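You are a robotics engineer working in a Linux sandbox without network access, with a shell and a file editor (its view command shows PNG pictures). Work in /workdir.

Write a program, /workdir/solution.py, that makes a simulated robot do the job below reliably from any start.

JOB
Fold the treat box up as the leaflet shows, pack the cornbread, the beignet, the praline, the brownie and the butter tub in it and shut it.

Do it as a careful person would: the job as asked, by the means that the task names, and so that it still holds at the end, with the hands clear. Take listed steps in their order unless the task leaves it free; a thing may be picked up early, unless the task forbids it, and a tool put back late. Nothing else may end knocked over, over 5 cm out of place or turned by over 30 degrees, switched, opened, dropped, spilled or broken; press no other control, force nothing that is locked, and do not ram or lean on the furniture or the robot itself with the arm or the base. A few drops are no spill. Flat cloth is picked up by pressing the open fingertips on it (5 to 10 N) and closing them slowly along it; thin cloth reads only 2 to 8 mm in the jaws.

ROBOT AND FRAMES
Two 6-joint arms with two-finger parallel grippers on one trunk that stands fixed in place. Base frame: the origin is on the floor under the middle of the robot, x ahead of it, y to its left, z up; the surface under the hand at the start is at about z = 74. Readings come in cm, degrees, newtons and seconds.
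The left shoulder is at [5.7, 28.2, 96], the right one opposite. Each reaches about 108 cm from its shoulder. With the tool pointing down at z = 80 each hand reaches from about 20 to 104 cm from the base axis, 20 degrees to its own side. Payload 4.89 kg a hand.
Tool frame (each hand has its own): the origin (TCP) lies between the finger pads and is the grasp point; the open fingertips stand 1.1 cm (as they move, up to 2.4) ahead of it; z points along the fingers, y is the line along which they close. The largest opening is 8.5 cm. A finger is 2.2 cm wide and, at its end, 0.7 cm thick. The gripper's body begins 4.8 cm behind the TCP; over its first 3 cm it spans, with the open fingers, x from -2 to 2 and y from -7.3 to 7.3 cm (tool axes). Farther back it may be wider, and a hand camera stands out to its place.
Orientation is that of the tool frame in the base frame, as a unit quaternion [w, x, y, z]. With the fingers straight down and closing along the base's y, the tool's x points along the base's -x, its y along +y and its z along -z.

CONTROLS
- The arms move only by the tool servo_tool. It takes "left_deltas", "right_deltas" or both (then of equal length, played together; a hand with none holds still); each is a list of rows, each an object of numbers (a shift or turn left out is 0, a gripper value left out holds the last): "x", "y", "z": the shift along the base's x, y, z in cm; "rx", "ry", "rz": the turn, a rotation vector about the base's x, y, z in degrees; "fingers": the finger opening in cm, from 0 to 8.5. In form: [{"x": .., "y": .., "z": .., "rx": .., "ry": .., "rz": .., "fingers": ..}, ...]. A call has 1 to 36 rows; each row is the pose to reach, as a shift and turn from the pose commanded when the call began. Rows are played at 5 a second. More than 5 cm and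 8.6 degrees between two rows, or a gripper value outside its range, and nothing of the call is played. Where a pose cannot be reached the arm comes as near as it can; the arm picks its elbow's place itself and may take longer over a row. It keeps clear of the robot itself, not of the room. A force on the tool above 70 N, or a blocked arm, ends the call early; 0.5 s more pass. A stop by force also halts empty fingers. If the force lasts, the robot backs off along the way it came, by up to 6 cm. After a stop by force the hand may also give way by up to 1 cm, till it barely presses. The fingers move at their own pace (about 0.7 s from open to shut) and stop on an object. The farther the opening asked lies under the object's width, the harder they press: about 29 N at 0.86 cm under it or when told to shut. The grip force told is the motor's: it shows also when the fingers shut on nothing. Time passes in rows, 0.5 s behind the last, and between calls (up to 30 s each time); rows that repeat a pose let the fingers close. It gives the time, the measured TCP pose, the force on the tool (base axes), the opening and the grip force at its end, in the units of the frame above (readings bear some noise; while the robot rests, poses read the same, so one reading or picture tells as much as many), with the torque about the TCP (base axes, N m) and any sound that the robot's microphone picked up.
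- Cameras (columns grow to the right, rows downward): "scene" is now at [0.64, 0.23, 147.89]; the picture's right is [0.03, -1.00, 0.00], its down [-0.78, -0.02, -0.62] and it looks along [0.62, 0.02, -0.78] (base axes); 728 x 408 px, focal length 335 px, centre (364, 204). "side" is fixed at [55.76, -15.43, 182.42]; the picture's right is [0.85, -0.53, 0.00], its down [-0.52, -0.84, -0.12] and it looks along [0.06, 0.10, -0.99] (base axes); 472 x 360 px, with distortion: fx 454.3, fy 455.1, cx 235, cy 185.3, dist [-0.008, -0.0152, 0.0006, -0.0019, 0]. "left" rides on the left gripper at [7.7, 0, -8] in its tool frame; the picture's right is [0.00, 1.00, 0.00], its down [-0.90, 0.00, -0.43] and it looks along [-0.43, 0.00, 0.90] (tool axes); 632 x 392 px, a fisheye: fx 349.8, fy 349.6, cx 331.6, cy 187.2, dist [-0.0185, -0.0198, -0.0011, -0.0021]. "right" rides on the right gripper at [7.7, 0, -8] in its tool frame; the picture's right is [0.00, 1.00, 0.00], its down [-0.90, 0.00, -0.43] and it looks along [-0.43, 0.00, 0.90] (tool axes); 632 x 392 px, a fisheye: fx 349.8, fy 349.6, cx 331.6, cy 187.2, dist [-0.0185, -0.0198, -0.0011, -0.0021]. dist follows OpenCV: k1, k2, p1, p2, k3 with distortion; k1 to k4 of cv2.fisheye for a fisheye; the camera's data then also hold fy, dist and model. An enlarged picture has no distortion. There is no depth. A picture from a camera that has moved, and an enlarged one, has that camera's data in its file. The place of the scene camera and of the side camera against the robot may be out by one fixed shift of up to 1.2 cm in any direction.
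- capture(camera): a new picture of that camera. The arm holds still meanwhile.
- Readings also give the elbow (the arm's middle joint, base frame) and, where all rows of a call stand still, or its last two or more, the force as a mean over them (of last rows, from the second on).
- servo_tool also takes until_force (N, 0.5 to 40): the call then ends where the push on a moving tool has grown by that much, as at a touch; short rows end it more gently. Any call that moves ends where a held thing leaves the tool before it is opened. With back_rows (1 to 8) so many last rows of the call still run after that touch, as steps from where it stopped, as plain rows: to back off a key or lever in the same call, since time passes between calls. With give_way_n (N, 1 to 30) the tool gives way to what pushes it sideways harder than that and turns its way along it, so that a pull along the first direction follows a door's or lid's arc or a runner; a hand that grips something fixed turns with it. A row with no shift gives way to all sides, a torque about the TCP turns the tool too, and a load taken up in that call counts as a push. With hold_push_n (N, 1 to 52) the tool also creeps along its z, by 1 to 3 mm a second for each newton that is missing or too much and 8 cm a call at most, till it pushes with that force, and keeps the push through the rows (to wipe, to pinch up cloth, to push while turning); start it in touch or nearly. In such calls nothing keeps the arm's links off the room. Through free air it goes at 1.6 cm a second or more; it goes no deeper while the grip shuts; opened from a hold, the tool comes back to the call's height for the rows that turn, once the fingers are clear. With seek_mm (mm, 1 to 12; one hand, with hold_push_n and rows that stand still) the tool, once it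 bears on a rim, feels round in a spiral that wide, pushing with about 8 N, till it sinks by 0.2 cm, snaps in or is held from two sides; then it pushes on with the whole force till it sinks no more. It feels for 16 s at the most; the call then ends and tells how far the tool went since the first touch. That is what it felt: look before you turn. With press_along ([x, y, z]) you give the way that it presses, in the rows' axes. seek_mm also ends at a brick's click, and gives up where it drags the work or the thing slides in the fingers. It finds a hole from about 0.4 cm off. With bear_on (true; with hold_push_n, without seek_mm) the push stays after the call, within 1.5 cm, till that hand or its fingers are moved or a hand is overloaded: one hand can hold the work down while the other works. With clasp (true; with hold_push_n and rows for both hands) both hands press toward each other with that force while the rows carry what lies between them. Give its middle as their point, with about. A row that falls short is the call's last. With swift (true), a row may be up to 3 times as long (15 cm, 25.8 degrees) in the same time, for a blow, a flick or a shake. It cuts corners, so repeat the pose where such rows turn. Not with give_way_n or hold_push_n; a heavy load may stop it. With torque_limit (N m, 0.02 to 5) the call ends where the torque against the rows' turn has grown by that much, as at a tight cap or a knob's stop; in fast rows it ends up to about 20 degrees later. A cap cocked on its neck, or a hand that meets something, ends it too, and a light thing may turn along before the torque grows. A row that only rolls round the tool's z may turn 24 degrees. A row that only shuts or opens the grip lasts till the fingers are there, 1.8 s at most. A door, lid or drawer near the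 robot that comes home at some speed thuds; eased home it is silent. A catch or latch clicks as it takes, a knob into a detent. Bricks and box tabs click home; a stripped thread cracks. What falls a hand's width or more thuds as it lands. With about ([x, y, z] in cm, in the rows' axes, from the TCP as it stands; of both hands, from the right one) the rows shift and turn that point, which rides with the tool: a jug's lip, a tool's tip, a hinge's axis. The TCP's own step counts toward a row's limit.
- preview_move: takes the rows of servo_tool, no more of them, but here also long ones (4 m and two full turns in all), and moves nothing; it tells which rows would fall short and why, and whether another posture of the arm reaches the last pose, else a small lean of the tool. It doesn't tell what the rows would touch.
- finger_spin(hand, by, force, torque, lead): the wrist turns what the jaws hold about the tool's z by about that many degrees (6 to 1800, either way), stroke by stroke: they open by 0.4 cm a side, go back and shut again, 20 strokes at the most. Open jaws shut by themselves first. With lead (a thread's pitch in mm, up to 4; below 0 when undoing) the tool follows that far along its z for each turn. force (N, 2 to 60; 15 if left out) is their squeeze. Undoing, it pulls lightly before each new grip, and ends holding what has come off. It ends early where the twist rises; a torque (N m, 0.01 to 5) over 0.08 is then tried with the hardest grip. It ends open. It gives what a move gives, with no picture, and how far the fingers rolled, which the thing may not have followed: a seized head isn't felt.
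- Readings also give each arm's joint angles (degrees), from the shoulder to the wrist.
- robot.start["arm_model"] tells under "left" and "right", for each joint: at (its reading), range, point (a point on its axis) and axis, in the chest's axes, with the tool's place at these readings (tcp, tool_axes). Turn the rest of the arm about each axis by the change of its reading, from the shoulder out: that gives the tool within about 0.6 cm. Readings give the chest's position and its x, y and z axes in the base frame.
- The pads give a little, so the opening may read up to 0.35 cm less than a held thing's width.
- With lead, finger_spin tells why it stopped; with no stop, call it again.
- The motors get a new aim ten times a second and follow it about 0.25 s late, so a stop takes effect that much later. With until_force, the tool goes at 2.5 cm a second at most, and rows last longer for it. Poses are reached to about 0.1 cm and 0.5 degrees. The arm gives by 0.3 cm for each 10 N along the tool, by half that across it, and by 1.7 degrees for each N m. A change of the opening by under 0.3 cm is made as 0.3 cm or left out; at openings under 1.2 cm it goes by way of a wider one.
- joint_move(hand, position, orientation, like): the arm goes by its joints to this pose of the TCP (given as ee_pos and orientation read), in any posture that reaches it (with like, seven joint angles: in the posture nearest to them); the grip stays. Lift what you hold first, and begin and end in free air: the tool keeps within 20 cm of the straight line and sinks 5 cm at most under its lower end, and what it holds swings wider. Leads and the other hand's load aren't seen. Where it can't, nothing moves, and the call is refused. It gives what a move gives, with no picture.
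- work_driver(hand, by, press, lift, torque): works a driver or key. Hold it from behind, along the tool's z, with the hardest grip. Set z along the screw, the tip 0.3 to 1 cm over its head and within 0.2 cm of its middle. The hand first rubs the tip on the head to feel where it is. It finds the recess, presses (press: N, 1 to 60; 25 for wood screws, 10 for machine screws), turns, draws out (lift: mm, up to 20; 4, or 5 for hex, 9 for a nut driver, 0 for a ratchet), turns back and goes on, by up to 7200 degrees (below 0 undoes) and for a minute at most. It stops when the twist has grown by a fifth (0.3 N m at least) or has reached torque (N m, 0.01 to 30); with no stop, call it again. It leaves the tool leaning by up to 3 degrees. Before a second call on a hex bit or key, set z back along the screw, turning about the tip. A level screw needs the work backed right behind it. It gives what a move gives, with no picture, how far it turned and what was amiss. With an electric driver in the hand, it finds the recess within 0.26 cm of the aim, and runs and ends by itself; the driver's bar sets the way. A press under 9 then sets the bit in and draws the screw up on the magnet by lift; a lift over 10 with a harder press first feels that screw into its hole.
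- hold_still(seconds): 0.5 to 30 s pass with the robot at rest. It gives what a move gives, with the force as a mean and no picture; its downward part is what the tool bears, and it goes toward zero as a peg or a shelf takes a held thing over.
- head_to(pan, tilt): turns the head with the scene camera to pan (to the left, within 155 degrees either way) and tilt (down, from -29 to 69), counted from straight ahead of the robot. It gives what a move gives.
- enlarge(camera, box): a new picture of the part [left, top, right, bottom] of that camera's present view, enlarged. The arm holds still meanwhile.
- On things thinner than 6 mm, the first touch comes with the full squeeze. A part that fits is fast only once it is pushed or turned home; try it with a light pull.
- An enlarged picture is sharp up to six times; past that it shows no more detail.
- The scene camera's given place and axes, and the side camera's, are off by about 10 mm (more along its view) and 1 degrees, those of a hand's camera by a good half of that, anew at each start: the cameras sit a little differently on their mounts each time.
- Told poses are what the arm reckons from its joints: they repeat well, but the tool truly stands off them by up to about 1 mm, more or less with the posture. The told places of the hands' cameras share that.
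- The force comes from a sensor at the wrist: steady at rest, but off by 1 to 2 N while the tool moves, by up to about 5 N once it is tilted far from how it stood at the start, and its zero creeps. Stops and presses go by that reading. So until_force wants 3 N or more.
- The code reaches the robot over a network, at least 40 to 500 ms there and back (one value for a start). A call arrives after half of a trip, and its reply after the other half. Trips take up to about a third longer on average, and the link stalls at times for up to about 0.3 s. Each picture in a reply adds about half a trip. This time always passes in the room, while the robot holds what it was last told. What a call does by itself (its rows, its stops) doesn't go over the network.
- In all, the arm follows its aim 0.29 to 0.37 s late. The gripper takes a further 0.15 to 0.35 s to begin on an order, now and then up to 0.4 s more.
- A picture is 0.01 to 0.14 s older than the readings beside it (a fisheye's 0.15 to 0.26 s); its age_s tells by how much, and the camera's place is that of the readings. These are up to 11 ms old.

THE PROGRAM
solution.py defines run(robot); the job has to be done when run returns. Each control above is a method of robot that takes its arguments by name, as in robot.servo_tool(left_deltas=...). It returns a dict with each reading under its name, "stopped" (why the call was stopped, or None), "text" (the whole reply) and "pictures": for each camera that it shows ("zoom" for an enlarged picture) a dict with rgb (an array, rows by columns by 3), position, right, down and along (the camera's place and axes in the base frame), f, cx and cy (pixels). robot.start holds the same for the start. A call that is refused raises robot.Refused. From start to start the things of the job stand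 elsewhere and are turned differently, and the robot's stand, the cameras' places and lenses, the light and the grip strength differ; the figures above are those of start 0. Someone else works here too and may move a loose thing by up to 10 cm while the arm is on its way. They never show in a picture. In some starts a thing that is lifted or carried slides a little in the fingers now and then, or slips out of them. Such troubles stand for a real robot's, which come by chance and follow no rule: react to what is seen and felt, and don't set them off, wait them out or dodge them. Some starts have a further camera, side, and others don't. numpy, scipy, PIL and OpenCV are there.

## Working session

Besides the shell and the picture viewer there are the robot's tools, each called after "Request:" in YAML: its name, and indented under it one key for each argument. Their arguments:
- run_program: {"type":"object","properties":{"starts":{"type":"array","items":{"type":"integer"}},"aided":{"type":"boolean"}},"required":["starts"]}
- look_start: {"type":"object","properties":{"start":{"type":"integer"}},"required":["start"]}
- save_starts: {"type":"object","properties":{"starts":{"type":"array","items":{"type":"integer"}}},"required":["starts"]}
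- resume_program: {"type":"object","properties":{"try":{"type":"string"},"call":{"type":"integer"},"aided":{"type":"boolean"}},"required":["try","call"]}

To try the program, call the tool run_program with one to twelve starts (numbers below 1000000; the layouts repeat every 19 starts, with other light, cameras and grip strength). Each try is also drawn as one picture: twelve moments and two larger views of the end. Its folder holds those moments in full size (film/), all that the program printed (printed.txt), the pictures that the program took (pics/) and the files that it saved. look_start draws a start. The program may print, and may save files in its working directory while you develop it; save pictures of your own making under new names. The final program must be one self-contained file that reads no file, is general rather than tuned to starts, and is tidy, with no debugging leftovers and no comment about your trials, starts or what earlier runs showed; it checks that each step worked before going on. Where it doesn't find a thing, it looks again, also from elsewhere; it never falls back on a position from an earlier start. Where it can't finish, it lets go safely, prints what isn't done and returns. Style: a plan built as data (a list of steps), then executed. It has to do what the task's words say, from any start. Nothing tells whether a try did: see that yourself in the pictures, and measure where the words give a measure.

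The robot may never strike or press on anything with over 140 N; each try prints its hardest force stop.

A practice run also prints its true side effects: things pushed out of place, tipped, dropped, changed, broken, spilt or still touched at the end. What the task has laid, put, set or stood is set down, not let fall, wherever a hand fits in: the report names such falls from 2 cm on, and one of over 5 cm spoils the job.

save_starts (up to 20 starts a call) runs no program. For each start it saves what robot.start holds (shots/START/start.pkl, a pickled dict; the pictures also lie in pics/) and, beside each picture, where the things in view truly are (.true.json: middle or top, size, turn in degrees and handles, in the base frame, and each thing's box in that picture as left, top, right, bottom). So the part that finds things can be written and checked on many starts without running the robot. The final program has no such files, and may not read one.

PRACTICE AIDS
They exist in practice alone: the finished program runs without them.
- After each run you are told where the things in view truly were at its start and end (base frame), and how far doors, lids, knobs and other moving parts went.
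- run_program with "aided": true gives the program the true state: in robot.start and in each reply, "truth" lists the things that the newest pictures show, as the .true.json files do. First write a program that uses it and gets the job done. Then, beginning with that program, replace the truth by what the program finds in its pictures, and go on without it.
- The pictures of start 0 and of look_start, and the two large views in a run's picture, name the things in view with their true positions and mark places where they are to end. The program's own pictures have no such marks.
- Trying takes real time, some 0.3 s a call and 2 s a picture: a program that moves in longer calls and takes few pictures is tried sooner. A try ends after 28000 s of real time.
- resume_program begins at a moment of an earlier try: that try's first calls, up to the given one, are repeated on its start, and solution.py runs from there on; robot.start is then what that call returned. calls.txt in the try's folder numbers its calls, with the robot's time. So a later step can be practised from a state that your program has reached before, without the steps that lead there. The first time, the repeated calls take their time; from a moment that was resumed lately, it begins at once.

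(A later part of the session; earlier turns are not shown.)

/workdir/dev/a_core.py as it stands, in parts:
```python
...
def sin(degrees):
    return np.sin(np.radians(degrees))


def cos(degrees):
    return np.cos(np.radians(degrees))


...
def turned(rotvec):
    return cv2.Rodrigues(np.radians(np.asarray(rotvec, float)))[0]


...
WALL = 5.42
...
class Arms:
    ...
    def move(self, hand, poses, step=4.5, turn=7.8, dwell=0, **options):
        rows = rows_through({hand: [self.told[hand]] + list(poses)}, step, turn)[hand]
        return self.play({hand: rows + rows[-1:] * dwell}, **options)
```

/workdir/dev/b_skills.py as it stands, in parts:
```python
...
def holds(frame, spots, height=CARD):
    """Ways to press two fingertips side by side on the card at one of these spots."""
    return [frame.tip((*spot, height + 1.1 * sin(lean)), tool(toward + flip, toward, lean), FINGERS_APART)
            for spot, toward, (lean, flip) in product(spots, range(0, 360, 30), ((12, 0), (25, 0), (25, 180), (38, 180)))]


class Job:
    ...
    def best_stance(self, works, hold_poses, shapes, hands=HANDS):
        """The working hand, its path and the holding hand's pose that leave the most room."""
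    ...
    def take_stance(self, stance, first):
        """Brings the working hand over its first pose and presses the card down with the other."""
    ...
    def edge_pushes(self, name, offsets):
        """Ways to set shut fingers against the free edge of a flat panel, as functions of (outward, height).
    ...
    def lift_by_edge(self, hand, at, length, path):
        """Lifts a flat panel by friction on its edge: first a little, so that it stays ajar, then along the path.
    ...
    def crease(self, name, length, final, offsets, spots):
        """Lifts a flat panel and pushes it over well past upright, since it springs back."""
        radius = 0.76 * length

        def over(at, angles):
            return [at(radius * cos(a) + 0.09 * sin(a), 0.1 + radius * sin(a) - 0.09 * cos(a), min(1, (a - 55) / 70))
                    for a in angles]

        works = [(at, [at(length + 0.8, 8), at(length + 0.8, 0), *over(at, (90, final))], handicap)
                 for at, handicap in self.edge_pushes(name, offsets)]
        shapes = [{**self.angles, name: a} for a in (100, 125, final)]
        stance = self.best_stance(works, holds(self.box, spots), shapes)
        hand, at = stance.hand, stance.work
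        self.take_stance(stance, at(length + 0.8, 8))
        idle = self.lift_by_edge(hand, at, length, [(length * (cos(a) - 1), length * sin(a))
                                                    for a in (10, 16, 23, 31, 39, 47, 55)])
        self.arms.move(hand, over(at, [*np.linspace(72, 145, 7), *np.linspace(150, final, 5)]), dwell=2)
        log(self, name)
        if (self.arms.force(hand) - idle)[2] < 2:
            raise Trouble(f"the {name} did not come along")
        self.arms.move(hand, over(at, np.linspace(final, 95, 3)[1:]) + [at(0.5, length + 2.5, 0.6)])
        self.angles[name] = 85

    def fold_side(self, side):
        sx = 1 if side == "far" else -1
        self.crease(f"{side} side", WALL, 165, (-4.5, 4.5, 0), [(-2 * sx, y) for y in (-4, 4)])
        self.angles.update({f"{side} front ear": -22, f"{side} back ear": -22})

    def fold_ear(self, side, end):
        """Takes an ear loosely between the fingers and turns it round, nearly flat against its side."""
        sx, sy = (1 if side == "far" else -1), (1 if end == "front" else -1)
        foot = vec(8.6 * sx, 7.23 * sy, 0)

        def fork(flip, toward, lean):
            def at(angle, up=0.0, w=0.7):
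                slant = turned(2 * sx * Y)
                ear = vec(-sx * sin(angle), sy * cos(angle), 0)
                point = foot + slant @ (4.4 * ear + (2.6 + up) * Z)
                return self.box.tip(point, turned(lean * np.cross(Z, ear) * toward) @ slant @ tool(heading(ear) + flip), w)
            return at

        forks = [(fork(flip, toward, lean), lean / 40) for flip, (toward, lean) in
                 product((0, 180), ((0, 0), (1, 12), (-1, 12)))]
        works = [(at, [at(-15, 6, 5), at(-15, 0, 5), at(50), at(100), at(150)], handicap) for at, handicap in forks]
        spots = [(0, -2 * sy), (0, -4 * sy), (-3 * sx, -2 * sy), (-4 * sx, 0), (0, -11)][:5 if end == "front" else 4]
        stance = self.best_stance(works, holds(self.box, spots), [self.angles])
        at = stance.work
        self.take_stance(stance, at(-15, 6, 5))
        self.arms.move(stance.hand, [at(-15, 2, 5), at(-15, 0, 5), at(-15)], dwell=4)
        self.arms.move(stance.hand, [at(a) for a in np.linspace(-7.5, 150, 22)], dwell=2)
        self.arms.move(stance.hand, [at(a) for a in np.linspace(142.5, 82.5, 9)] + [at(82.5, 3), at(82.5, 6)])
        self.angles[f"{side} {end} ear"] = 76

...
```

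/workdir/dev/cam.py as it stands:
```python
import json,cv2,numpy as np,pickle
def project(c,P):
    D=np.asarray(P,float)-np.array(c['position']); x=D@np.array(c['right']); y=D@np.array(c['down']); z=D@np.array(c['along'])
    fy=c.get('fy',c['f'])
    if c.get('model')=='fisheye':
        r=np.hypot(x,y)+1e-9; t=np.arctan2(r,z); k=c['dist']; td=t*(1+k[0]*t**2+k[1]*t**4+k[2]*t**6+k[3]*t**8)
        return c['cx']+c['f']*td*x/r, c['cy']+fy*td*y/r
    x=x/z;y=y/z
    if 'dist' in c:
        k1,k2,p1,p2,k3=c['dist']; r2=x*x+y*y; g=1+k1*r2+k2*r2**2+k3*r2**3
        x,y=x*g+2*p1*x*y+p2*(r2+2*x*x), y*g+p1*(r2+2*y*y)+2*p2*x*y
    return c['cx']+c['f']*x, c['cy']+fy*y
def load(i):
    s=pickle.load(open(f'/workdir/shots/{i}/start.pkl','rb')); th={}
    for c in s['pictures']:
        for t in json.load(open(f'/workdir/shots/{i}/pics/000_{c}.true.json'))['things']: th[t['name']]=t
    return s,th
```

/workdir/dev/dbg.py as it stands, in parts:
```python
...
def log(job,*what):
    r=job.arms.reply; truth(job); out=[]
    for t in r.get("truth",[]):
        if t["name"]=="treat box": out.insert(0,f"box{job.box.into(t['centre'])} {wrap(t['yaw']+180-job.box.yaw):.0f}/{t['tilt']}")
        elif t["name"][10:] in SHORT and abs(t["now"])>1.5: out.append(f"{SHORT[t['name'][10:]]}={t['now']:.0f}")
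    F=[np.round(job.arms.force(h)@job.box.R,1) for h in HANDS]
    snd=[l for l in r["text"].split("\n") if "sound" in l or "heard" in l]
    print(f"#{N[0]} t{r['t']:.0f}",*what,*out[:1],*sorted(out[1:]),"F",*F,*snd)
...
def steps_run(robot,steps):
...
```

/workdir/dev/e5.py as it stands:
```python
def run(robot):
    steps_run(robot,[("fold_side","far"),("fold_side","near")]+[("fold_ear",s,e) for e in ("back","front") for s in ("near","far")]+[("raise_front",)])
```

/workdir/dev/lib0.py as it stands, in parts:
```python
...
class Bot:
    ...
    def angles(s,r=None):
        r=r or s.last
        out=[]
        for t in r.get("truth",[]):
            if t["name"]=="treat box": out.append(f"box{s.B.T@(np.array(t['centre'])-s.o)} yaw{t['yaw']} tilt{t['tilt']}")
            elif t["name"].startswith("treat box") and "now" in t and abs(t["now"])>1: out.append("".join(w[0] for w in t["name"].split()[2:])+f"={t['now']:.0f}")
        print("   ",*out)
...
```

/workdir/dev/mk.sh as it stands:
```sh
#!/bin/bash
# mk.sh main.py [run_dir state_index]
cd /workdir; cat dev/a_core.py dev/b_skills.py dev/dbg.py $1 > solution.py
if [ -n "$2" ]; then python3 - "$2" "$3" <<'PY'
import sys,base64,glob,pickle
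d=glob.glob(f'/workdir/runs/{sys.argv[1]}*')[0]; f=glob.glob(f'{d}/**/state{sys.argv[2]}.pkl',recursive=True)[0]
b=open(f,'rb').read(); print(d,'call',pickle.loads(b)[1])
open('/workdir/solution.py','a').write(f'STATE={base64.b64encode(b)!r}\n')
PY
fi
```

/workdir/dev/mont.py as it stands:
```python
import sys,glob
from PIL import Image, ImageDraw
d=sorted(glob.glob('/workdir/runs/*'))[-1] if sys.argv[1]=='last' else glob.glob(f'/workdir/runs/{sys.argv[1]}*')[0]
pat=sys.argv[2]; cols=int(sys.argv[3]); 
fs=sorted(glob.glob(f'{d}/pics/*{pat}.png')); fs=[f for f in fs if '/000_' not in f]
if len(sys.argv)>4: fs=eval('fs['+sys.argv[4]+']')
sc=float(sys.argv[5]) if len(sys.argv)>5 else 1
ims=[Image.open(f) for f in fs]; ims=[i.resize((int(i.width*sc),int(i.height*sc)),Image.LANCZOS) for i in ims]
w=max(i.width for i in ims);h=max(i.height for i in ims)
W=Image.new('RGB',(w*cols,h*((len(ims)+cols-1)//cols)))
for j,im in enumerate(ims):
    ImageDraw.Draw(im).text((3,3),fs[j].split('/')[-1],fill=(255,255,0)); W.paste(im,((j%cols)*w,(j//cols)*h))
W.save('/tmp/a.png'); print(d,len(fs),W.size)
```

Request:
run_program:
  starts: [5]
  aided: true

```text
start 5: the program ran to its end; ended at 212 s after 97 calls; force stops 0; side effects: treat box is still touched; picture: runs/026_start5/film.png
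truly, at the start (base frame, cm): treat box middle [68.9, -23.1, 74.1], turned 178.0 degrees; cornbread middle [57.0, 21.4, 75.9], turned -86.0 degrees; treat box inside top [68.9, -23.2, 74.2], turned 178.0 degrees; beignet middle [57.0, 5.4, 76.0], turned -87.0 degrees; praline middle [65.2, 17.3, 75.7], turned -70.0 degrees; brownie middle [57.0, 13.4, 75.8], turned -96.0 degrees; butter tub middle [65.2, 9.3, 75.9], turned -90.0 degrees; treat box right side middle [57.6, -22.6, 74.1], turned to -0.0 degrees (shut 90.0, open 0.0); treat box right front ear middle [58.0, -12.5, 74.1], turned to -0.0 degrees (shut 90.0, open 0.0); treat box right back ear middle [57.2, -32.7, 74.1], turned to 0.0 degrees (shut 90.0, open 0.0); treat box front wall middle [69.3, -12.9, 74.1], turned to -0.0 degrees (shut 90.0, open 0.0); box leaflet middle [81.9, 20.5, 87.3], turned -90.0 degrees; treat box wall top middle [69.4, -10.0, 74.1], turned to -0.0 degrees (shut 90.0, open 0.0); treat box inner wall middle [69.5, -7.1, 74.1], turned to -0.0 degrees (shut 90.0, open 0.0); treat box back wall middle [68.5, -33.3, 74.1], turned to -0.0 degrees (shut 90.0, open 0.0); teal cutting board middle [61.0, 13.4, 74.4], turned -90.0 degrees
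truly, at the end (base frame, cm): treat box middle [69.1, -23.3, 74.1], turned 177.0 degrees; cornbread middle [57.0, 21.4, 75.9], turned -86.0 degrees; treat box inside top [69.1, -23.4, 74.2], turned 177.0 degrees; beignet middle [57.0, 5.4, 76.0], turned -87.0 degrees; praline middle [65.2, 17.3, 75.7], turned -70.0 degrees; brownie middle [57.0, 13.4, 75.8], turned -96.0 degrees; butter tub middle [65.2, 9.3, 75.9], turned -90.0 degrees; treat box back wall middle [68.5, -33.4, 74.1], turned to 0.2 degrees (shut 90.0, open 0.0); treat box right back ear middle [61.8, -30.9, 77.5], turned to 74.2 degrees (shut 90.0, open 0.0); treat box inner wall middle [69.7, -12.5, 81.7], turned to 15.6 degrees (shut 90.0, open 0.0); treat box left back ear middle [75.5, -31.6, 77.5], turned to 74.7 degrees (shut 90.0, open 0.0); treat box right side middle [59.6, -22.7, 76.7], turned to 71.1 degrees (shut 90.0, open 0.0); treat box wall top middle [69.7, -12.8, 78.9], turned to 13.9 degrees (shut 90.0, open 0.0); treat box left side middle [78.6, -23.8, 76.7], turned to 70.9 degrees (shut 90.0, open 0.0); treat box front wall middle [69.6, -14.3, 76.4], turned to 56.7 degrees (shut 90.0, open 0.0); treat box right front ear middle [62.8, -15.1, 77.6], turned to 79.0 degrees (shut 90.0, open 0.0)
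truly, parts that move: treat box right side turns from 90 (shut) to 0 (open) degrees: -0 at the start, -0 to 156.7 on the way, 71.1 at the end; treat box right front ear turns from 90 (shut) to 0 (open) degrees: -0 at the start, -49.9 to 145.1 on the way, 79 at the end; treat box right back ear turns from 90 (shut) to 0 (open) degrees: 0 at the start, -49.8 to 143.3 on the way, 74.2 at the end; treat box front wall turns from 90 (shut) to 0 (open) degrees: -0 at the start, -0.1 to 105.2 on the way, 56.7 at the end; treat box wall top turns from 90 (shut) to 0 (open) degrees: -0 at the start, -0.1 to 30.4 on the way, 13.9 at the end; treat box inner wall turns from 90 (shut) to 0 (open) degrees: -0 at the start, -0 to 35.2 on the way, 15.6 at the end; treat box back wall turns from 90 (shut) to 0 (open) degrees: -0 at the start, -0 to 0.2 on the way, 0.2 at the end; treat box left side turns from 90 (shut) to 0 (open) degrees: -0 at the start, -0 to 155.8 on the way, 70.9 at the end
60
#40 t85 done box[-0.2   0.09  0.1 ] 0/0 ffe=-23 fs=82 nbe=74 nfe=-24 ns=82 F [-3.   1.1 18.9] [ 0.3 -0.4 -0.4]
== 3 fold_ear ['far', 'back'] at call 40
  stance 2.0 right cam-75 lean2@-0 hold[-3.  2.] cam150 lean25@150
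#48 t108 done box[ 0.11 -0.09  0.1 ] 0/0 fbe=75 fs=81 nbe=74 nfe=-24 ns=82 F [-2.8  0.8 17.4] [ 0.1 -0.2 -0.4]
== 4 fold_ear ['near', 'front'] at call 48
  stance 2.0 left cam-75 lean2@180 hold[ 0. -2.] cam-60 lean25@-60
#56 t131 done box[-0.01  0.1   0.1 ] 0/0 fbe=75 fs=82 nbe=74 nfe=75 ns=78 F [-0.3 -0.2  0.2] [-4.1 -0.5 17.2]
== 5 fold_ear ['far', 'front'] at call 56
  stance 2.0 right cam75 lean12@-95 hold[-0. -2.] cam180 lean25@180
#64 t159 done box[ 0.01 -0.1   0.1 ] 0/0 fbe=75 ffe=74 fs=78 nbe=74 nfe=75 ns=78 F [-1.4  1.3 18. ] [ 0.1 -0.9 -0.4]
== 6 raise_front [] at call 64
  stance 2.0 left cam90 lean13@-90 hold[-0. -4.] cam-150 lean25@-150
       5.22 -0.03 [-0.61  5.09  3.17]
       5.11 -0.03 [-0.89  7.78  3.78]
       5.22 0.17 [-0.38  2.37  0.86]
       4.99 0.17 [-0.3   7.23  1.46]
#77 t186 lifted box[ 0.11 -0.09  0.1 ] 0/0 fbe=75 ffe=74 fs=78 nbe=74 nfe=75 ns=78 wt=5 F [0.1 0.7 0.6] [-1.7 -2.1 17. ]
       5.22 -0.06 [-1.48  6.84  3.81]
       5.22 0.14 [0.42 4.48 0.81]
       5.08 0.14 [-0.01  7.17  1.53]
#85 t202 lifted box[ 0.11 -0.09  0.1 ] 0/0 fbe=75 ffe=75 fw=46 iw=20 nbe=74 nfe=76 ns=77 wt=28 F [0.2 1.6 0.6] [-0.8 -2.4 16.9]
#86 t203 curled (48, 62) box[ 0.11 -0.09  0.1 ] 0/0 fbe=75 ffe=79 fw=59 iw=16 nbe=74 nfe=80 ns=75 wt=25 F [0.5 2.  2.1] [-1.3 -2.4 17.2]
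#87 t204 curled (62, 60) box[ 0.11 -0.09  0.1 ] 0/0 fbe=75 ffe=85 fw=77 iw=12 nbe=74 nfe=85 ns=73 wt=20 F [0.2 1.2 0. ] [-0.5 -2.5 16.4]
#88 t206 curled (77, 60) box[ 0.11 -0.09  0.1 ] 0/0 fbe=75 ffe=97 fw=92 iw=12 nbe=74 nfe=97 ns=74 wt=19 F [0.  1.9 0.4] [-0.9 -2.2 17.1]
#89 t207 curled (91, 62) box[ 0.11 -0.09  0.1 ] 0/0 fbe=75 ffe=125 fw=102 iw=16 nbe=74 nfe=125 ns=72 wt=25 F [-1.4  1.   1.1] [-0.5 -2.2 17.1]
#90 t208 curled (93, 75) box[ 0.11 -0.09  0.1 ] 0/0 fbe=75 ffe=131 fw=104 iw=31 nbe=74 nfe=131 ns=73 wt=27 F [-0.7  0.8  3.8] [-0.8 -2.7 17. ]
#91 t209 curled (93, 88) box[ 0.11 -0.09  0.1 ] 0/0 fbe=75 ffe=139 fw=105 iw=34 nbe=74 nfe=139 ns=76 wt=30 F [-2.1  1.7 12. ] [-0.8 -2.4 18.7]
#92 t210 curled (93, 100) box[ 0.11 -0.09  0.1 ] 0/0 fbe=75 ffe=141 fw=105 iw=35 nbe=74 nfe=141 ns=76 wt=30 F [-7.5  1.  25.9] [ 0.4 -2.4 17.7]
#95 t212 done box[ 0.11 -0.09  0.1 ] 0/0 fbe=75 fs=71 fw=57 iw=16 nbe=74 nfe=79 ns=71 wt=14 F [-0.1  0.9 -0.8] [-1.3 -3.8 17.4]
```

```bash
cd /workdir; head -32 runs/026*/printed.txt; python3 dev/mont.py last zoom 2
```

```text
== 0 fold_side ['far'] at call 0
  stance 1.2 right cam-180 lean13@-180 hold[-2.  4.] cam60 lean25@60
       5.42 -0.01 [ 0.39  0.13 -0.08]
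       5.12 -0.01 [ 6.65 -1.05 -0.19]
       5.42 0.19 [ 0.02  0.14 -0.14]
       5.12 0.19 [6.83 0.07 0.81]
#12 t24 lifted box[-0.1 -0.   0.1] -1/0 fs=60 F [-5.1  2.1 18.7] [ 3.2 -1.1  1.5]
#13 t28 far side box[-0.1 -0.   0.1] -1/0 fbe=-46 ffe=-46 fs=156 F [-4.7  1.7 18.4] [ 4.7  0.2 12.3]
#14 t29 done box[-0.1 -0.   0.1] -1/0 fbe=-23 ffe=-23 fs=82 F [-5.1  2.9 17.6] [-0.3 -0.5  0. ]
== 1 fold_side ['near'] at call 14
  stance 2.0 left cam-0 lean13@0 hold[ 2. -4.] cam60 lean38@-120
       5.42 -0.03 [-0.65 -0.47  0.18]
       5.12 -0.03 [-5.4  -0.28  2.42]
       5.03 -0.03 [-5.56  0.1   1.42]
       4.94 -0.03 [-7.27  0.39  3.66]
       5.42 0.17 [-0.72 -0.65  0.15]
       5.12 0.17 [-2.96 -0.05  0.89]
       4.92 0.17 [-6.87  0.16  1.59]
#30 t58 lifted box[ 0.3  -0.08  0.1 ] 0/0 fbe=-22 fs=82 ns=59 F [-3.8  0.3  2.7] [ 1.  -0.9 17.1]
#31 t62 near side box[ 0.3  -0.08  0.1 ] 0/0 fbe=-22 fs=82 nbe=-50 nfe=-50 ns=157 F [-7.6  2.7 12.9] [ 1.9 -1.2 18.6]
#32 t63 done box[ 0.3  -0.08  0.1 ] 0/0 fbe=-22 fs=82 nbe=-25 nfe=-25 ns=82 F [-0.4  1.   0.2] [ 1.9 -1.4 17.3]
== 2 fold_ear ['near', 'back'] at call 32
  stance 2.0 right cam75 lean2@180 hold[0. 2.] cam60 lean25@60
#40 t85 done box[-0.2   0.09  0.1 ] 0/0 ffe=-23 fs=82 nbe=74 nfe=-24 ns=82 F [-3.   1.1 18.9] [ 0.3 -0.4 -0.4]
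== 3 fold_ear ['far', 'back'] at call 40
  stance 2.0 right cam-75 lean2@-0 hold[-3.  2.] cam150 lean25@150
#48 t108 done box[ 0.11 -0.09  0.1 ] 0/0 fbe=75 fs=81 nbe=74 nfe=-24 ns=82 F [-2.8  0.8 17.4] [ 0.1 -0.2 -0.4]
== 4 fold_ear ['near', 'front'] at call 48
  stance 2.0 left cam-75 lean2@180 hold[ 0. -2.] cam-60 lean25@-60
#56 t131 done box[-0.01  0.1   0.1 ] 0/0 fbe=75 fs=82 nbe=74 nfe=75 ns=78 F [-0.3 -0.2  0.2] [-4.1 -0.5 17.2]
== 5 fold_ear ['far', 'front'] at call 56
  stance 2.0 right cam75 lean12@-95 hold[-0. -2.] cam180 lean25@180
/workdir/runs/026_start5 2 (1456, 408)
```

View /tmp/a.png

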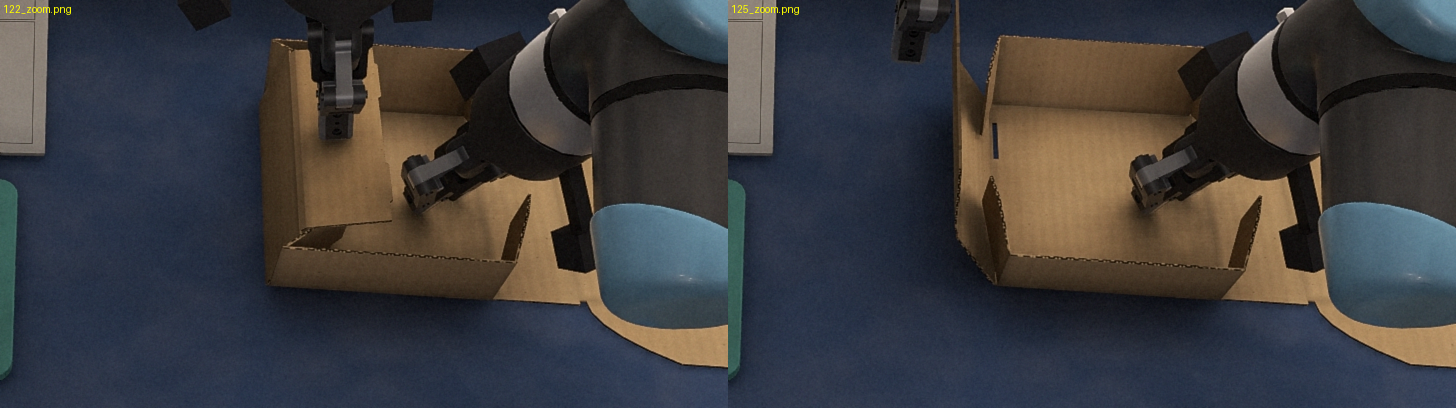

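```bash
cd /workdir; cat > dev/e7.py <<'E'
def exp(self):
    name="far side"; length=WALL; radius=0.76*length
    def over(at, angles):
        return [at(radius * cos(a) + 0.09 * sin(a), 0.1 + radius * sin(a) - 0.09 * cos(a), np.clip((a - 55) / 70,0,1)) for a in angles]
    works = [(at, [at(length + 0.8, 8), at(length + 0.8, 0), *over(at, (90, 165))], h) for at, h in self.edge_pushes(name, (-4.5,4.5,0))]
    stance = self.best_stance(works, holds(self.box, [(-2,4),(-2,-4)]), [{name:a} for a in (100,125,165)])
    hand, at = stance.hand, stance.work
    self.take_stance(stance, at(length + 0.8, 8))
    self.lift_by_edge(hand, at, length, [(length * (cos(a) - 1), length * sin(a)) for a in (10, 16, 23, 31, 39, 47, 55)])
    A=self.arms
    def cycle(top,hold,low=50):
        A.move(hand, over(at, np.arange(72,top+1,12)), dwell=2); log(self,"at",top)
        if hold: A.reply=A.robot.hold_still(seconds=hold); log(self,"held",hold)
        A.move(hand, over(at, np.linspace(top,low,6)[1:]),dwell=1); log(self,"rest")
    cycle(120,0); cycle(120,0); cycle(120,5); cycle(120,20)
    A.reply=A.robot.hold_still(seconds=10); log(self,"waited")
    cycle(144,0,60); cycle(144,10,60); cycle(144,0,60)
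    for a in (80,85,90,95,100):
        A.move(hand, over(at,[a]),dwell=3); log(self,"stiff",a)
    A.move(hand, over(at,[60]),dwell=3); log(self,"rest")
def run(robot):
    steps_run(robot,[(exp,)])
E
sed -i 's/^            print("      ", round(edge,2).*$//' dev/b_skills.py; dev/mk.sh dev/e7.py; python3 dev/fake.py "[5]" | grep -v "^#" | tail -1
```

```text
cpu 0.8
```

Request:
run_program:
  starts: [5]
  aided: true

```text
start 5: the program ran to its end; ended at 109 s after 38 calls; force stops 0; side effects: treat box is still touched; picture: runs/027_start5/film.png
truly, at the start (base frame, cm): treat box middle [68.9, -23.1, 74.1], turned 178.0 degrees; cornbread middle [57.0, 21.4, 75.9], turned -86.0 degrees; treat box inside top [68.9, -23.2, 74.2], turned 178.0 degrees; beignet middle [57.0, 5.4, 76.0], turned -87.0 degrees; praline middle [65.2, 17.3, 75.7], turned -70.0 degrees; brownie middle [57.0, 13.4, 75.8], turned -96.0 degrees; butter tub middle [65.2, 9.3, 75.9], turned -90.0 degrees; treat box right side middle [57.6, -22.6, 74.1], turned to -0.0 degrees (shut 90.0, open 0.0); treat box right front ear middle [58.0, -12.5, 74.1], turned to -0.0 degrees (shut 90.0, open 0.0); treat box right back ear middle [57.2, -32.7, 74.1], turned to 0.0 degrees (shut 90.0, open 0.0); treat box front wall middle [69.3, -12.9, 74.1], turned to -0.0 degrees (shut 90.0, open 0.0); box leaflet middle [81.9, 20.5, 87.3], turned -90.0 degrees; treat box wall top middle [69.4, -10.0, 74.1], turned to -0.0 degrees (shut 90.0, open 0.0); treat box inner wall middle [69.5, -7.1, 74.1], turned to -0.0 degrees (shut 90.0, open 0.0); treat box back wall middle [68.5, -33.3, 74.1], turned to -0.0 degrees (shut 90.0, open 0.0); teal cutting board middle [61.0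, 13.4, 74.4], turned -90.0 degrees
truly, at the end (base frame, cm): treat box middle [68.8, -23.2, 74.1], turned 177.0 degrees; cornbread middle [57.0, 21.4, 75.9], turned -86.0 degrees; treat box inside top [68.8, -23.3, 74.2], turned 177.0 degrees; beignet middle [57.0, 5.4, 76.0], turned -87.0 degrees; praline middle [65.2, 17.3, 75.7], turned -70.0 degrees; brownie middle [57.0, 13.4, 75.8], turned -96.0 degrees; butter tub middle [65.2, 9.3, 75.9], turned -90.0 degrees; treat box left side middle [77.7, -23.7, 76.8], turned to 84.0 degrees (shut 90.0, open 0.0); treat box front wall middle [69.4, -13.0, 74.1], turned to 0.0 degrees (shut 90.0, open 0.0); treat box left back ear middle [77.2, -33.8, 76.8], turned to -0.6 degrees (shut 90.0, open 0.0); treat box wall top middle [69.6, -10.1, 74.1], turned to -0.0 degrees (shut 90.0, open 0.0); treat box right side middle [57.6, -22.6, 74.1], turned to 0.0 degrees (shut 90.0, open 0.0); treat box right front ear middle [58.1, -12.4, 74.1], turned to 0.0 degrees (shut 90.0, open 0.0); treat box inner wall middle [69.7, -7.2, 74.1], turned to -0.0 degrees (shut 90.0, open 0.0); treat box left front ear middle [78.3, -13.5, 76.8], turned to -0.6 degrees (shut 90.0, open 0.0); treat box back wall middle [68.3, -33.3, 74.1], turned to 0.0 degrees (shut 90.0, open 0.0)
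truly, parts that move: treat box right side turns from 90 (shut) to 0 (open) degrees: -0 at the start, -0 to -0 on the way, 0 at the end; treat box right front ear turns from 90 (shut) to 0 (open) degrees: -0 at the start, -0 to -0 on the way, 0 at the end; treat box right back ear turns from 90 (shut) to 0 (open) degrees: 0 at the start, 0 to 0 on the way, 0 at the end; treat box front wall turns from 90 (shut) to 0 (open) degrees: -0 at the start, -0 to -0 on the way, 0 at the end; treat box wall top turns from 90 (shut) to 0 (open) degrees: -0 at the start, -0 to -0 on the way, -0 at the end; treat box inner wall turns from 90 (shut) to 0 (open) degrees: -0 at the start, -0 to -0 on the way, -0 at the end; treat box back wall turns from 90 (shut) to 0 (open) degrees: -0 at the start, -0 to -0 on the way, 0 at the end; treat box left side turns from 90 (shut) to 0 (open) degrees: -0 at the start, -0 to 141.3 on the way, 84 at the end
== 0 exp [] at call 0
  stance 1.2 right cam-180 lean13@-180 hold[-2.  4.] cam60 lean25@60
#12 t24 lifted box[-0.1 -0.   0.1] -1/0 fs=60 F [-5.6  2.6 17.4] [ 2.6 -0.8  1. ]
#13 t26 at 120 box[-0.1 -0.1  0.1] -1/0 fs=118 F [-5.5  2.5 17.3] [1.3 0.3 0.8]
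#14 t28 rest box[-0.1 -0.1  0.1] -1/0 fs=64 F [-5.4  2.2 17.2] [ 0.  -0.7  0.1]
#15 t30 at 120 box[-0.1 -0.1  0.1] -1/0 fs=118 F [-5.3  2.5 17.2] [ 1.3 -1.   0.4]
#16 t32 rest box[-0.1 -0.1  0.1] -1/0 fs=64 F [-5.4  2.4 17.5] [-0.3 -0.3 -0.2]
#17 t34 at 120 box[-0.1 -0.1  0.1] -1/0 fs=118 F [-4.9  2.1 17.2] [ 1.6 -0.6  0.1]
#18 t40 held 5 box[-0.1 -0.1  0.1] -1/0 fs=118 F [-4.8  2.  17.1] [ 1.3 -0.3  0.4]
#19 t42 rest box[-0.1 -0.1  0.1] -1/0 fs=69 F [-4.7  1.7 16.7] [-0.4 -0.2  0.2]
#20 t44 at 120 box[-0.1 -0.1  0.1] -1/0 fs=118 F [-4.4  1.8 17. ] [1.4 0.2 1.1]
#21 t64 held 20 box[-0.1 -0.1  0.1] -1/0 fs=118 F [-4.1  1.6 17. ] [ 1.6 -0.4  1.2]
#22 t66 rest box[-0.1 -0.1  0.1] -1/0 fs=69 F [-3.5  1.5 16.7] [-0.3 -0.3  0.3]
#23 t77 waited box[ 0.  -0.1  0.1] -1/0 fs=69 F [-3.6  1.5 16.9] [-0.2 -0.2  0.4]
#24 t79 at 144 box[ 0.  -0.1  0.1] -1/0 fbe=-6 ffe=-6 fs=141 F [-2.8  0.3 18.2] [4.3 0.2 2.5]
#25 t81 rest box[ 0.  -0.1  0.1] -1/0 fs=75 F [-2.6  0.2 17.9] [-0.3 -0.5  0. ]
#26 t83 at 144 box[ 0.  -0.1  0.1] -1/0 fbe=-6 ffe=-6 fs=141 F [-2.7  0.4 18.2] [3.8 0.4 2.6]
#27 t94 held 10 box[-0.1 -0.1  0.1] -1/0 fbe=-7 ffe=-7 fs=141 F [-2.8  0.4 18.2] [3.1 0.2 2.3]
#28 t96 rest box[-0.1 -0.1  0.1] -1/0 fs=84 F [-2.7  0.3 17.7] [ 0.2 -0.4 -0.1]
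#29 t98 at 144 box[-0.1 -0.1  0.1] -1/0 fbe=-6 ffe=-6 fs=141 F [-2.8  0.4 18.2] [ 3.9 -0.   2.4]
#30 t100 rest box[-0.1 -0.1  0.1] -1/0 fs=84 F [-3.   0.2 18.1] [-0.2 -0.5  0.2]
#31 t102 stiff 80 box[-0.1 -0.1  0.1] -1/0 fs=84 F [-2.8  0.3 18. ] [ 0.1 -0.4 -0.1]
#32 t103 stiff 85 box[-0.1 -0.1  0.1] -1/0 fs=88 F [-2.7  0.4 18. ] [ 0.4 -0.4  0.2]
#33 t104 stiff 90 box[-0.1 -0.1  0.1] -1/0 fs=91 F [-2.7  0.4 18.1] [ 0.5 -0.2  0.2]
#34 t106 stiff 95 box[-0.1 -0.1  0.1] -1/0 fs=95 F [-2.7  0.4 18.1] [ 0.7 -0.4 -0. ]
#35 t107 stiff 100 box[-0.1 -0.1  0.1] -1/0 fs=99 F [-2.7  0.5 18. ] [ 1.  -0.5  0.2]
#36 t109 rest box[-0.1 -0.1  0.1] -1/0 fs=84 F [-2.7  0.6 18.1] [ 0.4 -0.4  0.3]
#36 t109 done box[-0.1 -0.1  0.1] -1/0 fs=84 F [-2.7  0.6 18.1] [ 0.4 -0.4  0.3]
```

```bash
cd /workdir; python3 - <<'E'
s=open('dev/b_skills.py').read()
s=s.replace('''        log(self, name)
        if (self.arms''','''        self.arms.wait(5)
        log(self, name)
        if (self.arms''')
s=s.replace('WALL, 165, (-4.5','WALL, 159, (-4.5').replace('''front ear": -22, f"{side} back ear": -22}''','''front ear": -15, f"{side} back ear": -15}''')
s=s.replace("at(-15, 6, 5)","at(-10, 6, 5)").replace("at(-15, 0, 5)","at(-10, 0, 5)").replace("at(-15, 2, 5)","at(-10, 2, 5)").replace("at(-15)]","at(-10)]")
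s=s.replace("np.linspace(-7.5, 150, 22)], dwell=2)","np.linspace(-2.5, 150, 21)], dwell=2 if end == \"front\" else 15)\n        log(self, 'held')")
s=s.replace("slant = turned(2 * sx * Y)","slant = turned(0 * sx * Y)")
s=s.replace("[at(a) for a in np.linspace(142.5, 82.5, 9)] + [at(82.5, 3), at(82.5, 6)]","[at(a) for a in np.linspace(142.5, 86, 9)] + [at(86, 3), at(86, 6)]")
s=s.replace("self.angles[name] = 85","self.angles[name] = 89")
open('dev/b_skills.py','w').write(s)
c=open('dev/a_core.py').read()
c+='''
    def wait(self, seconds):
        self.reply = self.robot.hold_still(seconds=seconds)
'''
open('dev/a_core.py','w').write(c)
E
dev/mk.sh dev/e5.py; python3 dev/fake.py "[5]" | grep -v "^#" | tail -1
```

```text
cpu 4.9
```

Request:
run_program:
  starts: [5]
  aided: true

```text
start 5: the program ran to its end; ended at 224 s after 101 calls; force stops 0; side effects: treat box is still touched; picture: runs/028_start5/film.png
truly, at the start (base frame, cm): treat box middle [68.9, -23.1, 74.1], turned 178.0 degrees; cornbread middle [57.0, 21.4, 75.9], turned -86.0 degrees; treat box inside top [68.9, -23.2, 74.2], turned 178.0 degrees; beignet middle [57.0, 5.4, 76.0], turned -87.0 degrees; praline middle [65.2, 17.3, 75.7], turned -70.0 degrees; brownie middle [57.0, 13.4, 75.8], turned -96.0 degrees; butter tub middle [65.2, 9.3, 75.9], turned -90.0 degrees; treat box right side middle [57.6, -22.6, 74.1], turned to -0.0 degrees (shut 90.0, open 0.0); treat box right front ear middle [58.0, -12.5, 74.1], turned to -0.0 degrees (shut 90.0, open 0.0); treat box right back ear middle [57.2, -32.7, 74.1], turned to 0.0 degrees (shut 90.0, open 0.0); treat box front wall middle [69.3, -12.9, 74.1], turned to -0.0 degrees (shut 90.0, open 0.0);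 box leaflet middle [81.9, 20.5, 87.3], turned -90.0 degrees; treat box wall top middle [69.4, -10.0, 74.1], turned to -0.0 degrees (shut 90.0, open 0.0); treat box inner wall middle [69.5, -7.1, 74.1], turned to -0.0 degrees (shut 90.0, open 0.0); treat box back wall middle [68.5, -33.3, 74.1], turned to -0.0 degrees (shut 90.0, open 0.0); teal cutting board middle [61.0, 13.4, 74.4], turned -90.0 degrees
truly, at the end (base frame, cm): treat box middle [69.3, -23.4, 74.1], turned 177.0 degrees; cornbread middle [57.0, 21.4, 75.9], turned -86.0 degrees; treat box inside top [69.3, -23.5, 74.2], turned 177.0 degrees; beignet middle [57.0, 5.4, 76.0], turned -87.0 degrees; praline middle [65.2, 17.3, 75.7], turned -70.0 degrees; brownie middle [57.0, 13.4, 75.8], turned -96.0 degrees; butter tub middle [65.2, 9.3, 75.9], turned -90.0 degrees; treat box right back ear middle [62.5, -30.7, 77.2], turned to 80.7 degrees (shut 90.0, open 0.0); treat box back wall middle [68.7, -33.5, 74.1], turned to 0.2 degrees (shut 90.0, open 0.0); treat box inner wall middle [69.9, -12.3, 81.5], turned to 12.9 degrees (shut 90.0, open 0.0); treat box left back ear middle [75.1, -31.3, 77.2], turned to 82.1 degrees (shut 90.0, open 0.0); treat box right side middle [60.2, -22.8, 76.8], turned to 79.3 degrees (shut 90.0, open 0.0); treat box wall top middle [69.9, -12.5, 78.6], turned to 21.9 degrees (shut 90.0, open 0.0); treat box left side middle [78.4, -23.9, 76.8], turned to 79.3 degrees (shut 90.0, open 0.0); treat box front wall middle [69.8, -14.2, 76.2], turned to 52.1 degrees (shut 90.0, open 0.0); treat box right front ear middle [63.5, -15.3, 77.3], turned to 79.8 degrees (shut 90.0, open 0.0)
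truly, parts that move: treat box right side turns from 90 (shut) to 0 (open) degrees: -0 at the start, -0 to 151.1 on the way, 79.3 at the end; treat box right front ear turns from 90 (shut) to 0 (open) degrees: -0 at the start, -31.7 to 146.1 on the way, 79.8 at the end; treat box right back ear turns from 90 (shut) to 0 (open) degrees: 0 at the start, -31.6 to 143.6 on the way, 80.7 at the end; treat box front wall turns from 90 (shut) to 0 (open) degrees: -0 at the start, -0.1 to 97.3 on the way, 52.1 at the end; treat box wall top turns from 90 (shut) to 0 (open) degrees: -0 at the start, -0 to 48.4 on the way, 21.9 at the end; treat box inner wall turns from 90 (shut) to 0 (open) degrees: -0 at the start, -0 to 31.2 on the way, 12.9 at the end; treat box back wall turns from 90 (shut) to 0 (open) degrees: -0 at the start, -0 to 0.2 on the way, 0.2 at the end; treat box left side turns from 90 (shut) to 0 (open) degrees: -0 at the start, -0 to 155.6 on the way, 79.3 at the end
ns=84 F [-2.8  1.4 17.9] [ 0.  -0.7 -0.4]
== 3 fold_ear ['far', 'back'] at call 43
  stance 2.0 right cam-80 lean0@-180 hold[-3.  2.] cam180 lean25@180
#50 t120 held box[ 0.01 -0.1   0.1 ] 0/0 fbe=146 ffe=-24 fs=86 nbe=81 nfe=-13 ns=84 F [-2.7  2.5 17.5] [-0.1 -0.6  0.2]
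#51 t123 done box[ 0.01 -0.1   0.1 ] 0/0 fbe=82 fs=84 nbe=81 nfe=-13 ns=84 F [-2.4  2.1 17.5] [ 0.8 -0.4 -0.6]
== 4 fold_ear ['near', 'front'] at call 51
  stance 2.0 left cam-80 lean0@-180 hold[ 0. -2.] cam-60 lean25@-60
#58 t142 held box[0.  0.  0.1] 0/0 fbe=82 fs=84 nbe=81 nfe=146 ns=84 F [-0.  1.  0.] [-2.3  0.1 17.1]
#59 t145 done box[0.  0.  0.1] 0/0 fbe=82 fs=84 nbe=81 nfe=76 ns=83 F [-0.6  1.   0.3] [-2.2 -0.1 17.2]
== 5 fold_ear ['far', 'front'] at call 59
  stance 2.0 right cam80 lean12@-100 hold[-3. -2.] cam180 lean25@180
#66 t168 held box[0.1  0.01 0.1 ] 0/0 fbe=82 ffe=143 fs=85 nbe=81 nfe=76 ns=83 F [-2.7  3.  17. ] [ 0.4 -0.  -0.1]
#67 t171 done box[ 0.11 -0.09  0.1 ] 0/0 fbe=82 ffe=75 fs=83 nbe=81 nfe=76 ns=83 F [-2.1  3.  16.2] [ 0.7 -0.4 -0.4]
== 6 raise_front [] at call 67
  stance 2.0 left cam90 lean13@-90 hold[-0. -4.] cam-150 lean25@-150
#80 t198 lifted box[0.1  0.01 0.1 ] 0/0 fbe=82 ffe=74 fs=83 nbe=81 nfe=76 ns=83 wt=5 F [0.  0.8 0.1] [-2.9 -3.  18. ]
#89 t214 lifted box[ 0.11 -0.09  0.1 ] 0/0 fbe=82 ffe=78 fw=45 iw=20 nbe=81 nfe=78 ns=80 wt=30 F [-0.1  2.   1.4] [-0.6 -2.8 18.8]
#90 t215 curled (48, 62) box[ 0.11 -0.09  0.1 ] 0/0 fbe=82 ffe=81 fw=56 iw=18 nbe=81 nfe=81 ns=79 wt=29 F [0.7 1.9 1. ] [-0.8 -2.6 18.8]
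#91 t216 curled (62, 60) box[ 0.11 -0.09  0.1 ] 0/0 fbe=82 ffe=86 fw=74 iw=13 nbe=81 nfe=86 ns=78 wt=22 F [0.4 1.3 1.1] [-0.5 -2.5 18.5]
#92 t218 curled (77, 60) box[ 0.11 -0.09  0.1 ] 0/0 fbe=82 ffe=93 fw=90 iw=12 nbe=81 nfe=93 ns=78 wt=21 F [0.3 2.2 0.9] [-0.7 -2.3 18.9]
#93 t219 curled (91, 62) box[ 0.11 -0.09  0.1 ] 0/0 fbe=82 ffe=125 fw=97 iw=18 nbe=81 nfe=124 ns=79 wt=33 F [-0.7  2.2  1.1] [-0.1 -2.6 18.3]
#94 t220 curled (93, 75) box[ 0.11 -0.09  0.1 ] 0/0 fbe=82 ffe=125 fw=97 iw=19 nbe=81 nfe=124 ns=79 wt=48 F [-0.5  2.6  1.5] [-0.8 -2.7 18.9]
#95 t221 curled (93, 88) box[ 0.11 -0.09  0.1 ] 0/0 fbe=82 ffe=123 fw=97 iw=28 nbe=81 nfe=123 ns=79 wt=44 F [-3.9  6.  14.6] [ 0.3 -2.8 17.9]
#96 t222 curled (93, 100) box[ 0.11 -0.09  0.1 ] 0/0 fbe=82 ffe=124 fw=97 iw=31 nbe=81 nfe=124 ns=79 wt=43 F [-7.1  5.8 28.4] [ 1.4 -2.8 17.1]
#99 t224 done box[ 0.11 -0.09  0.1 ] 0/0 fbe=82 fs=79 fw=52 iw=13 nbe=81 nfe=80 ns=79 wt=22 F [-0.   0.6  0. ] [-1.3 -2.  19.2]
```

```bash
cd /workdir; head -20 runs/028*/printed.txt; python3 dev/mont.py last zoom 2
```

```text
== 0 fold_side ['far'] at call 0
  stance 1.2 right cam-180 lean13@-180 hold[-2.  4.] cam60 lean25@60
#12 t25 lifted box[-0.1 -0.   0.1] -1/0 fs=60 F [-5.5  2.3 18.4] [ 3.1 -1.3  1.8]
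#14 t34 far side box[-0.1 -0.   0.1] -1/0 fbe=-51 ffe=-51 fs=156 F [-5.3  2.  18.2] [ 2.7 -0.1  5.6]
#15 t35 done box[-0.1 -0.1  0.1] -1/0 fbe=-24 ffe=-24 fs=90 F [-5.4  2.  18.4] [ 0.  -0.5 -0.1]
== 1 fold_side ['near'] at call 15
  stance 2.0 left cam-0 lean13@0 hold[ 2. -4.] cam180 lean25@-0
#32 t65 lifted box[0.4  0.02 0.1 ] 0/0 fbe=-24 ffe=-24 fs=90 ns=58 F [-3.9  0.9  2.2] [ 2.5 -1.5 17.2]
#34 t74 near side box[0.4  0.02 0.1 ] 0/0 fbe=-24 fs=90 nbe=-32 nfe=-32 ns=151 F [-3.2  1.5  8. ] [ 2.7 -1.6 17. ]
#35 t75 done box[0.4  0.02 0.1 ] 0/0 fbe=-24 ffe=-24 fs=90 nbe=-13 nfe=-13 ns=88 F [-1.  -0.2  0.5] [ 2.3 -1.9 18.3]
== 2 fold_ear ['near', 'back'] at call 35
  stance 2.0 right cam80 lean0@-180 hold[0. 2.] cam60 lean25@60
#42 t97 held box[-0.11  0.09  0.1 ] 0/0 ffe=-24 fs=90 nbe=144 nfe=-13 ns=85 F [-3.6  1.9 18.5] [ 0.7 -0.9  0.4]
#43 t100 done box[-0.11  0.09  0.1 ] 0/0 ffe=-24 fs=90 nbe=81 nfe=-13 ns=84 F [-2.8  1.4 17.9] [ 0.  -0.7 -0.4]
== 3 fold_ear ['far', 'back'] at call 43
  stance 2.0 right cam-80 lean0@-180 hold[-3.  2.] cam180 lean25@180
#50 t120 held box[ 0.01 -0.1   0.1 ] 0/0 fbe=146 ffe=-24 fs=86 nbe=81 nfe=-13 ns=84 F [-2.7  2.5 17.5] [-0.1 -0.6  0.2]
#51 t123 done box[ 0.01 -0.1   0.1 ] 0/0 fbe=82 fs=84 nbe=81 nfe=-13 ns=84 F [-2.4  2.1 17.5] [ 0.8 -0.4 -0.6]
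== 4 fold_ear ['near', 'front'] at call 51
  stance 2.0 left cam-80 lean0@-180 hold[ 0. -2.] cam-60 lean25@-60
/workdir/runs/028_start5 2 (1456, 408)
```

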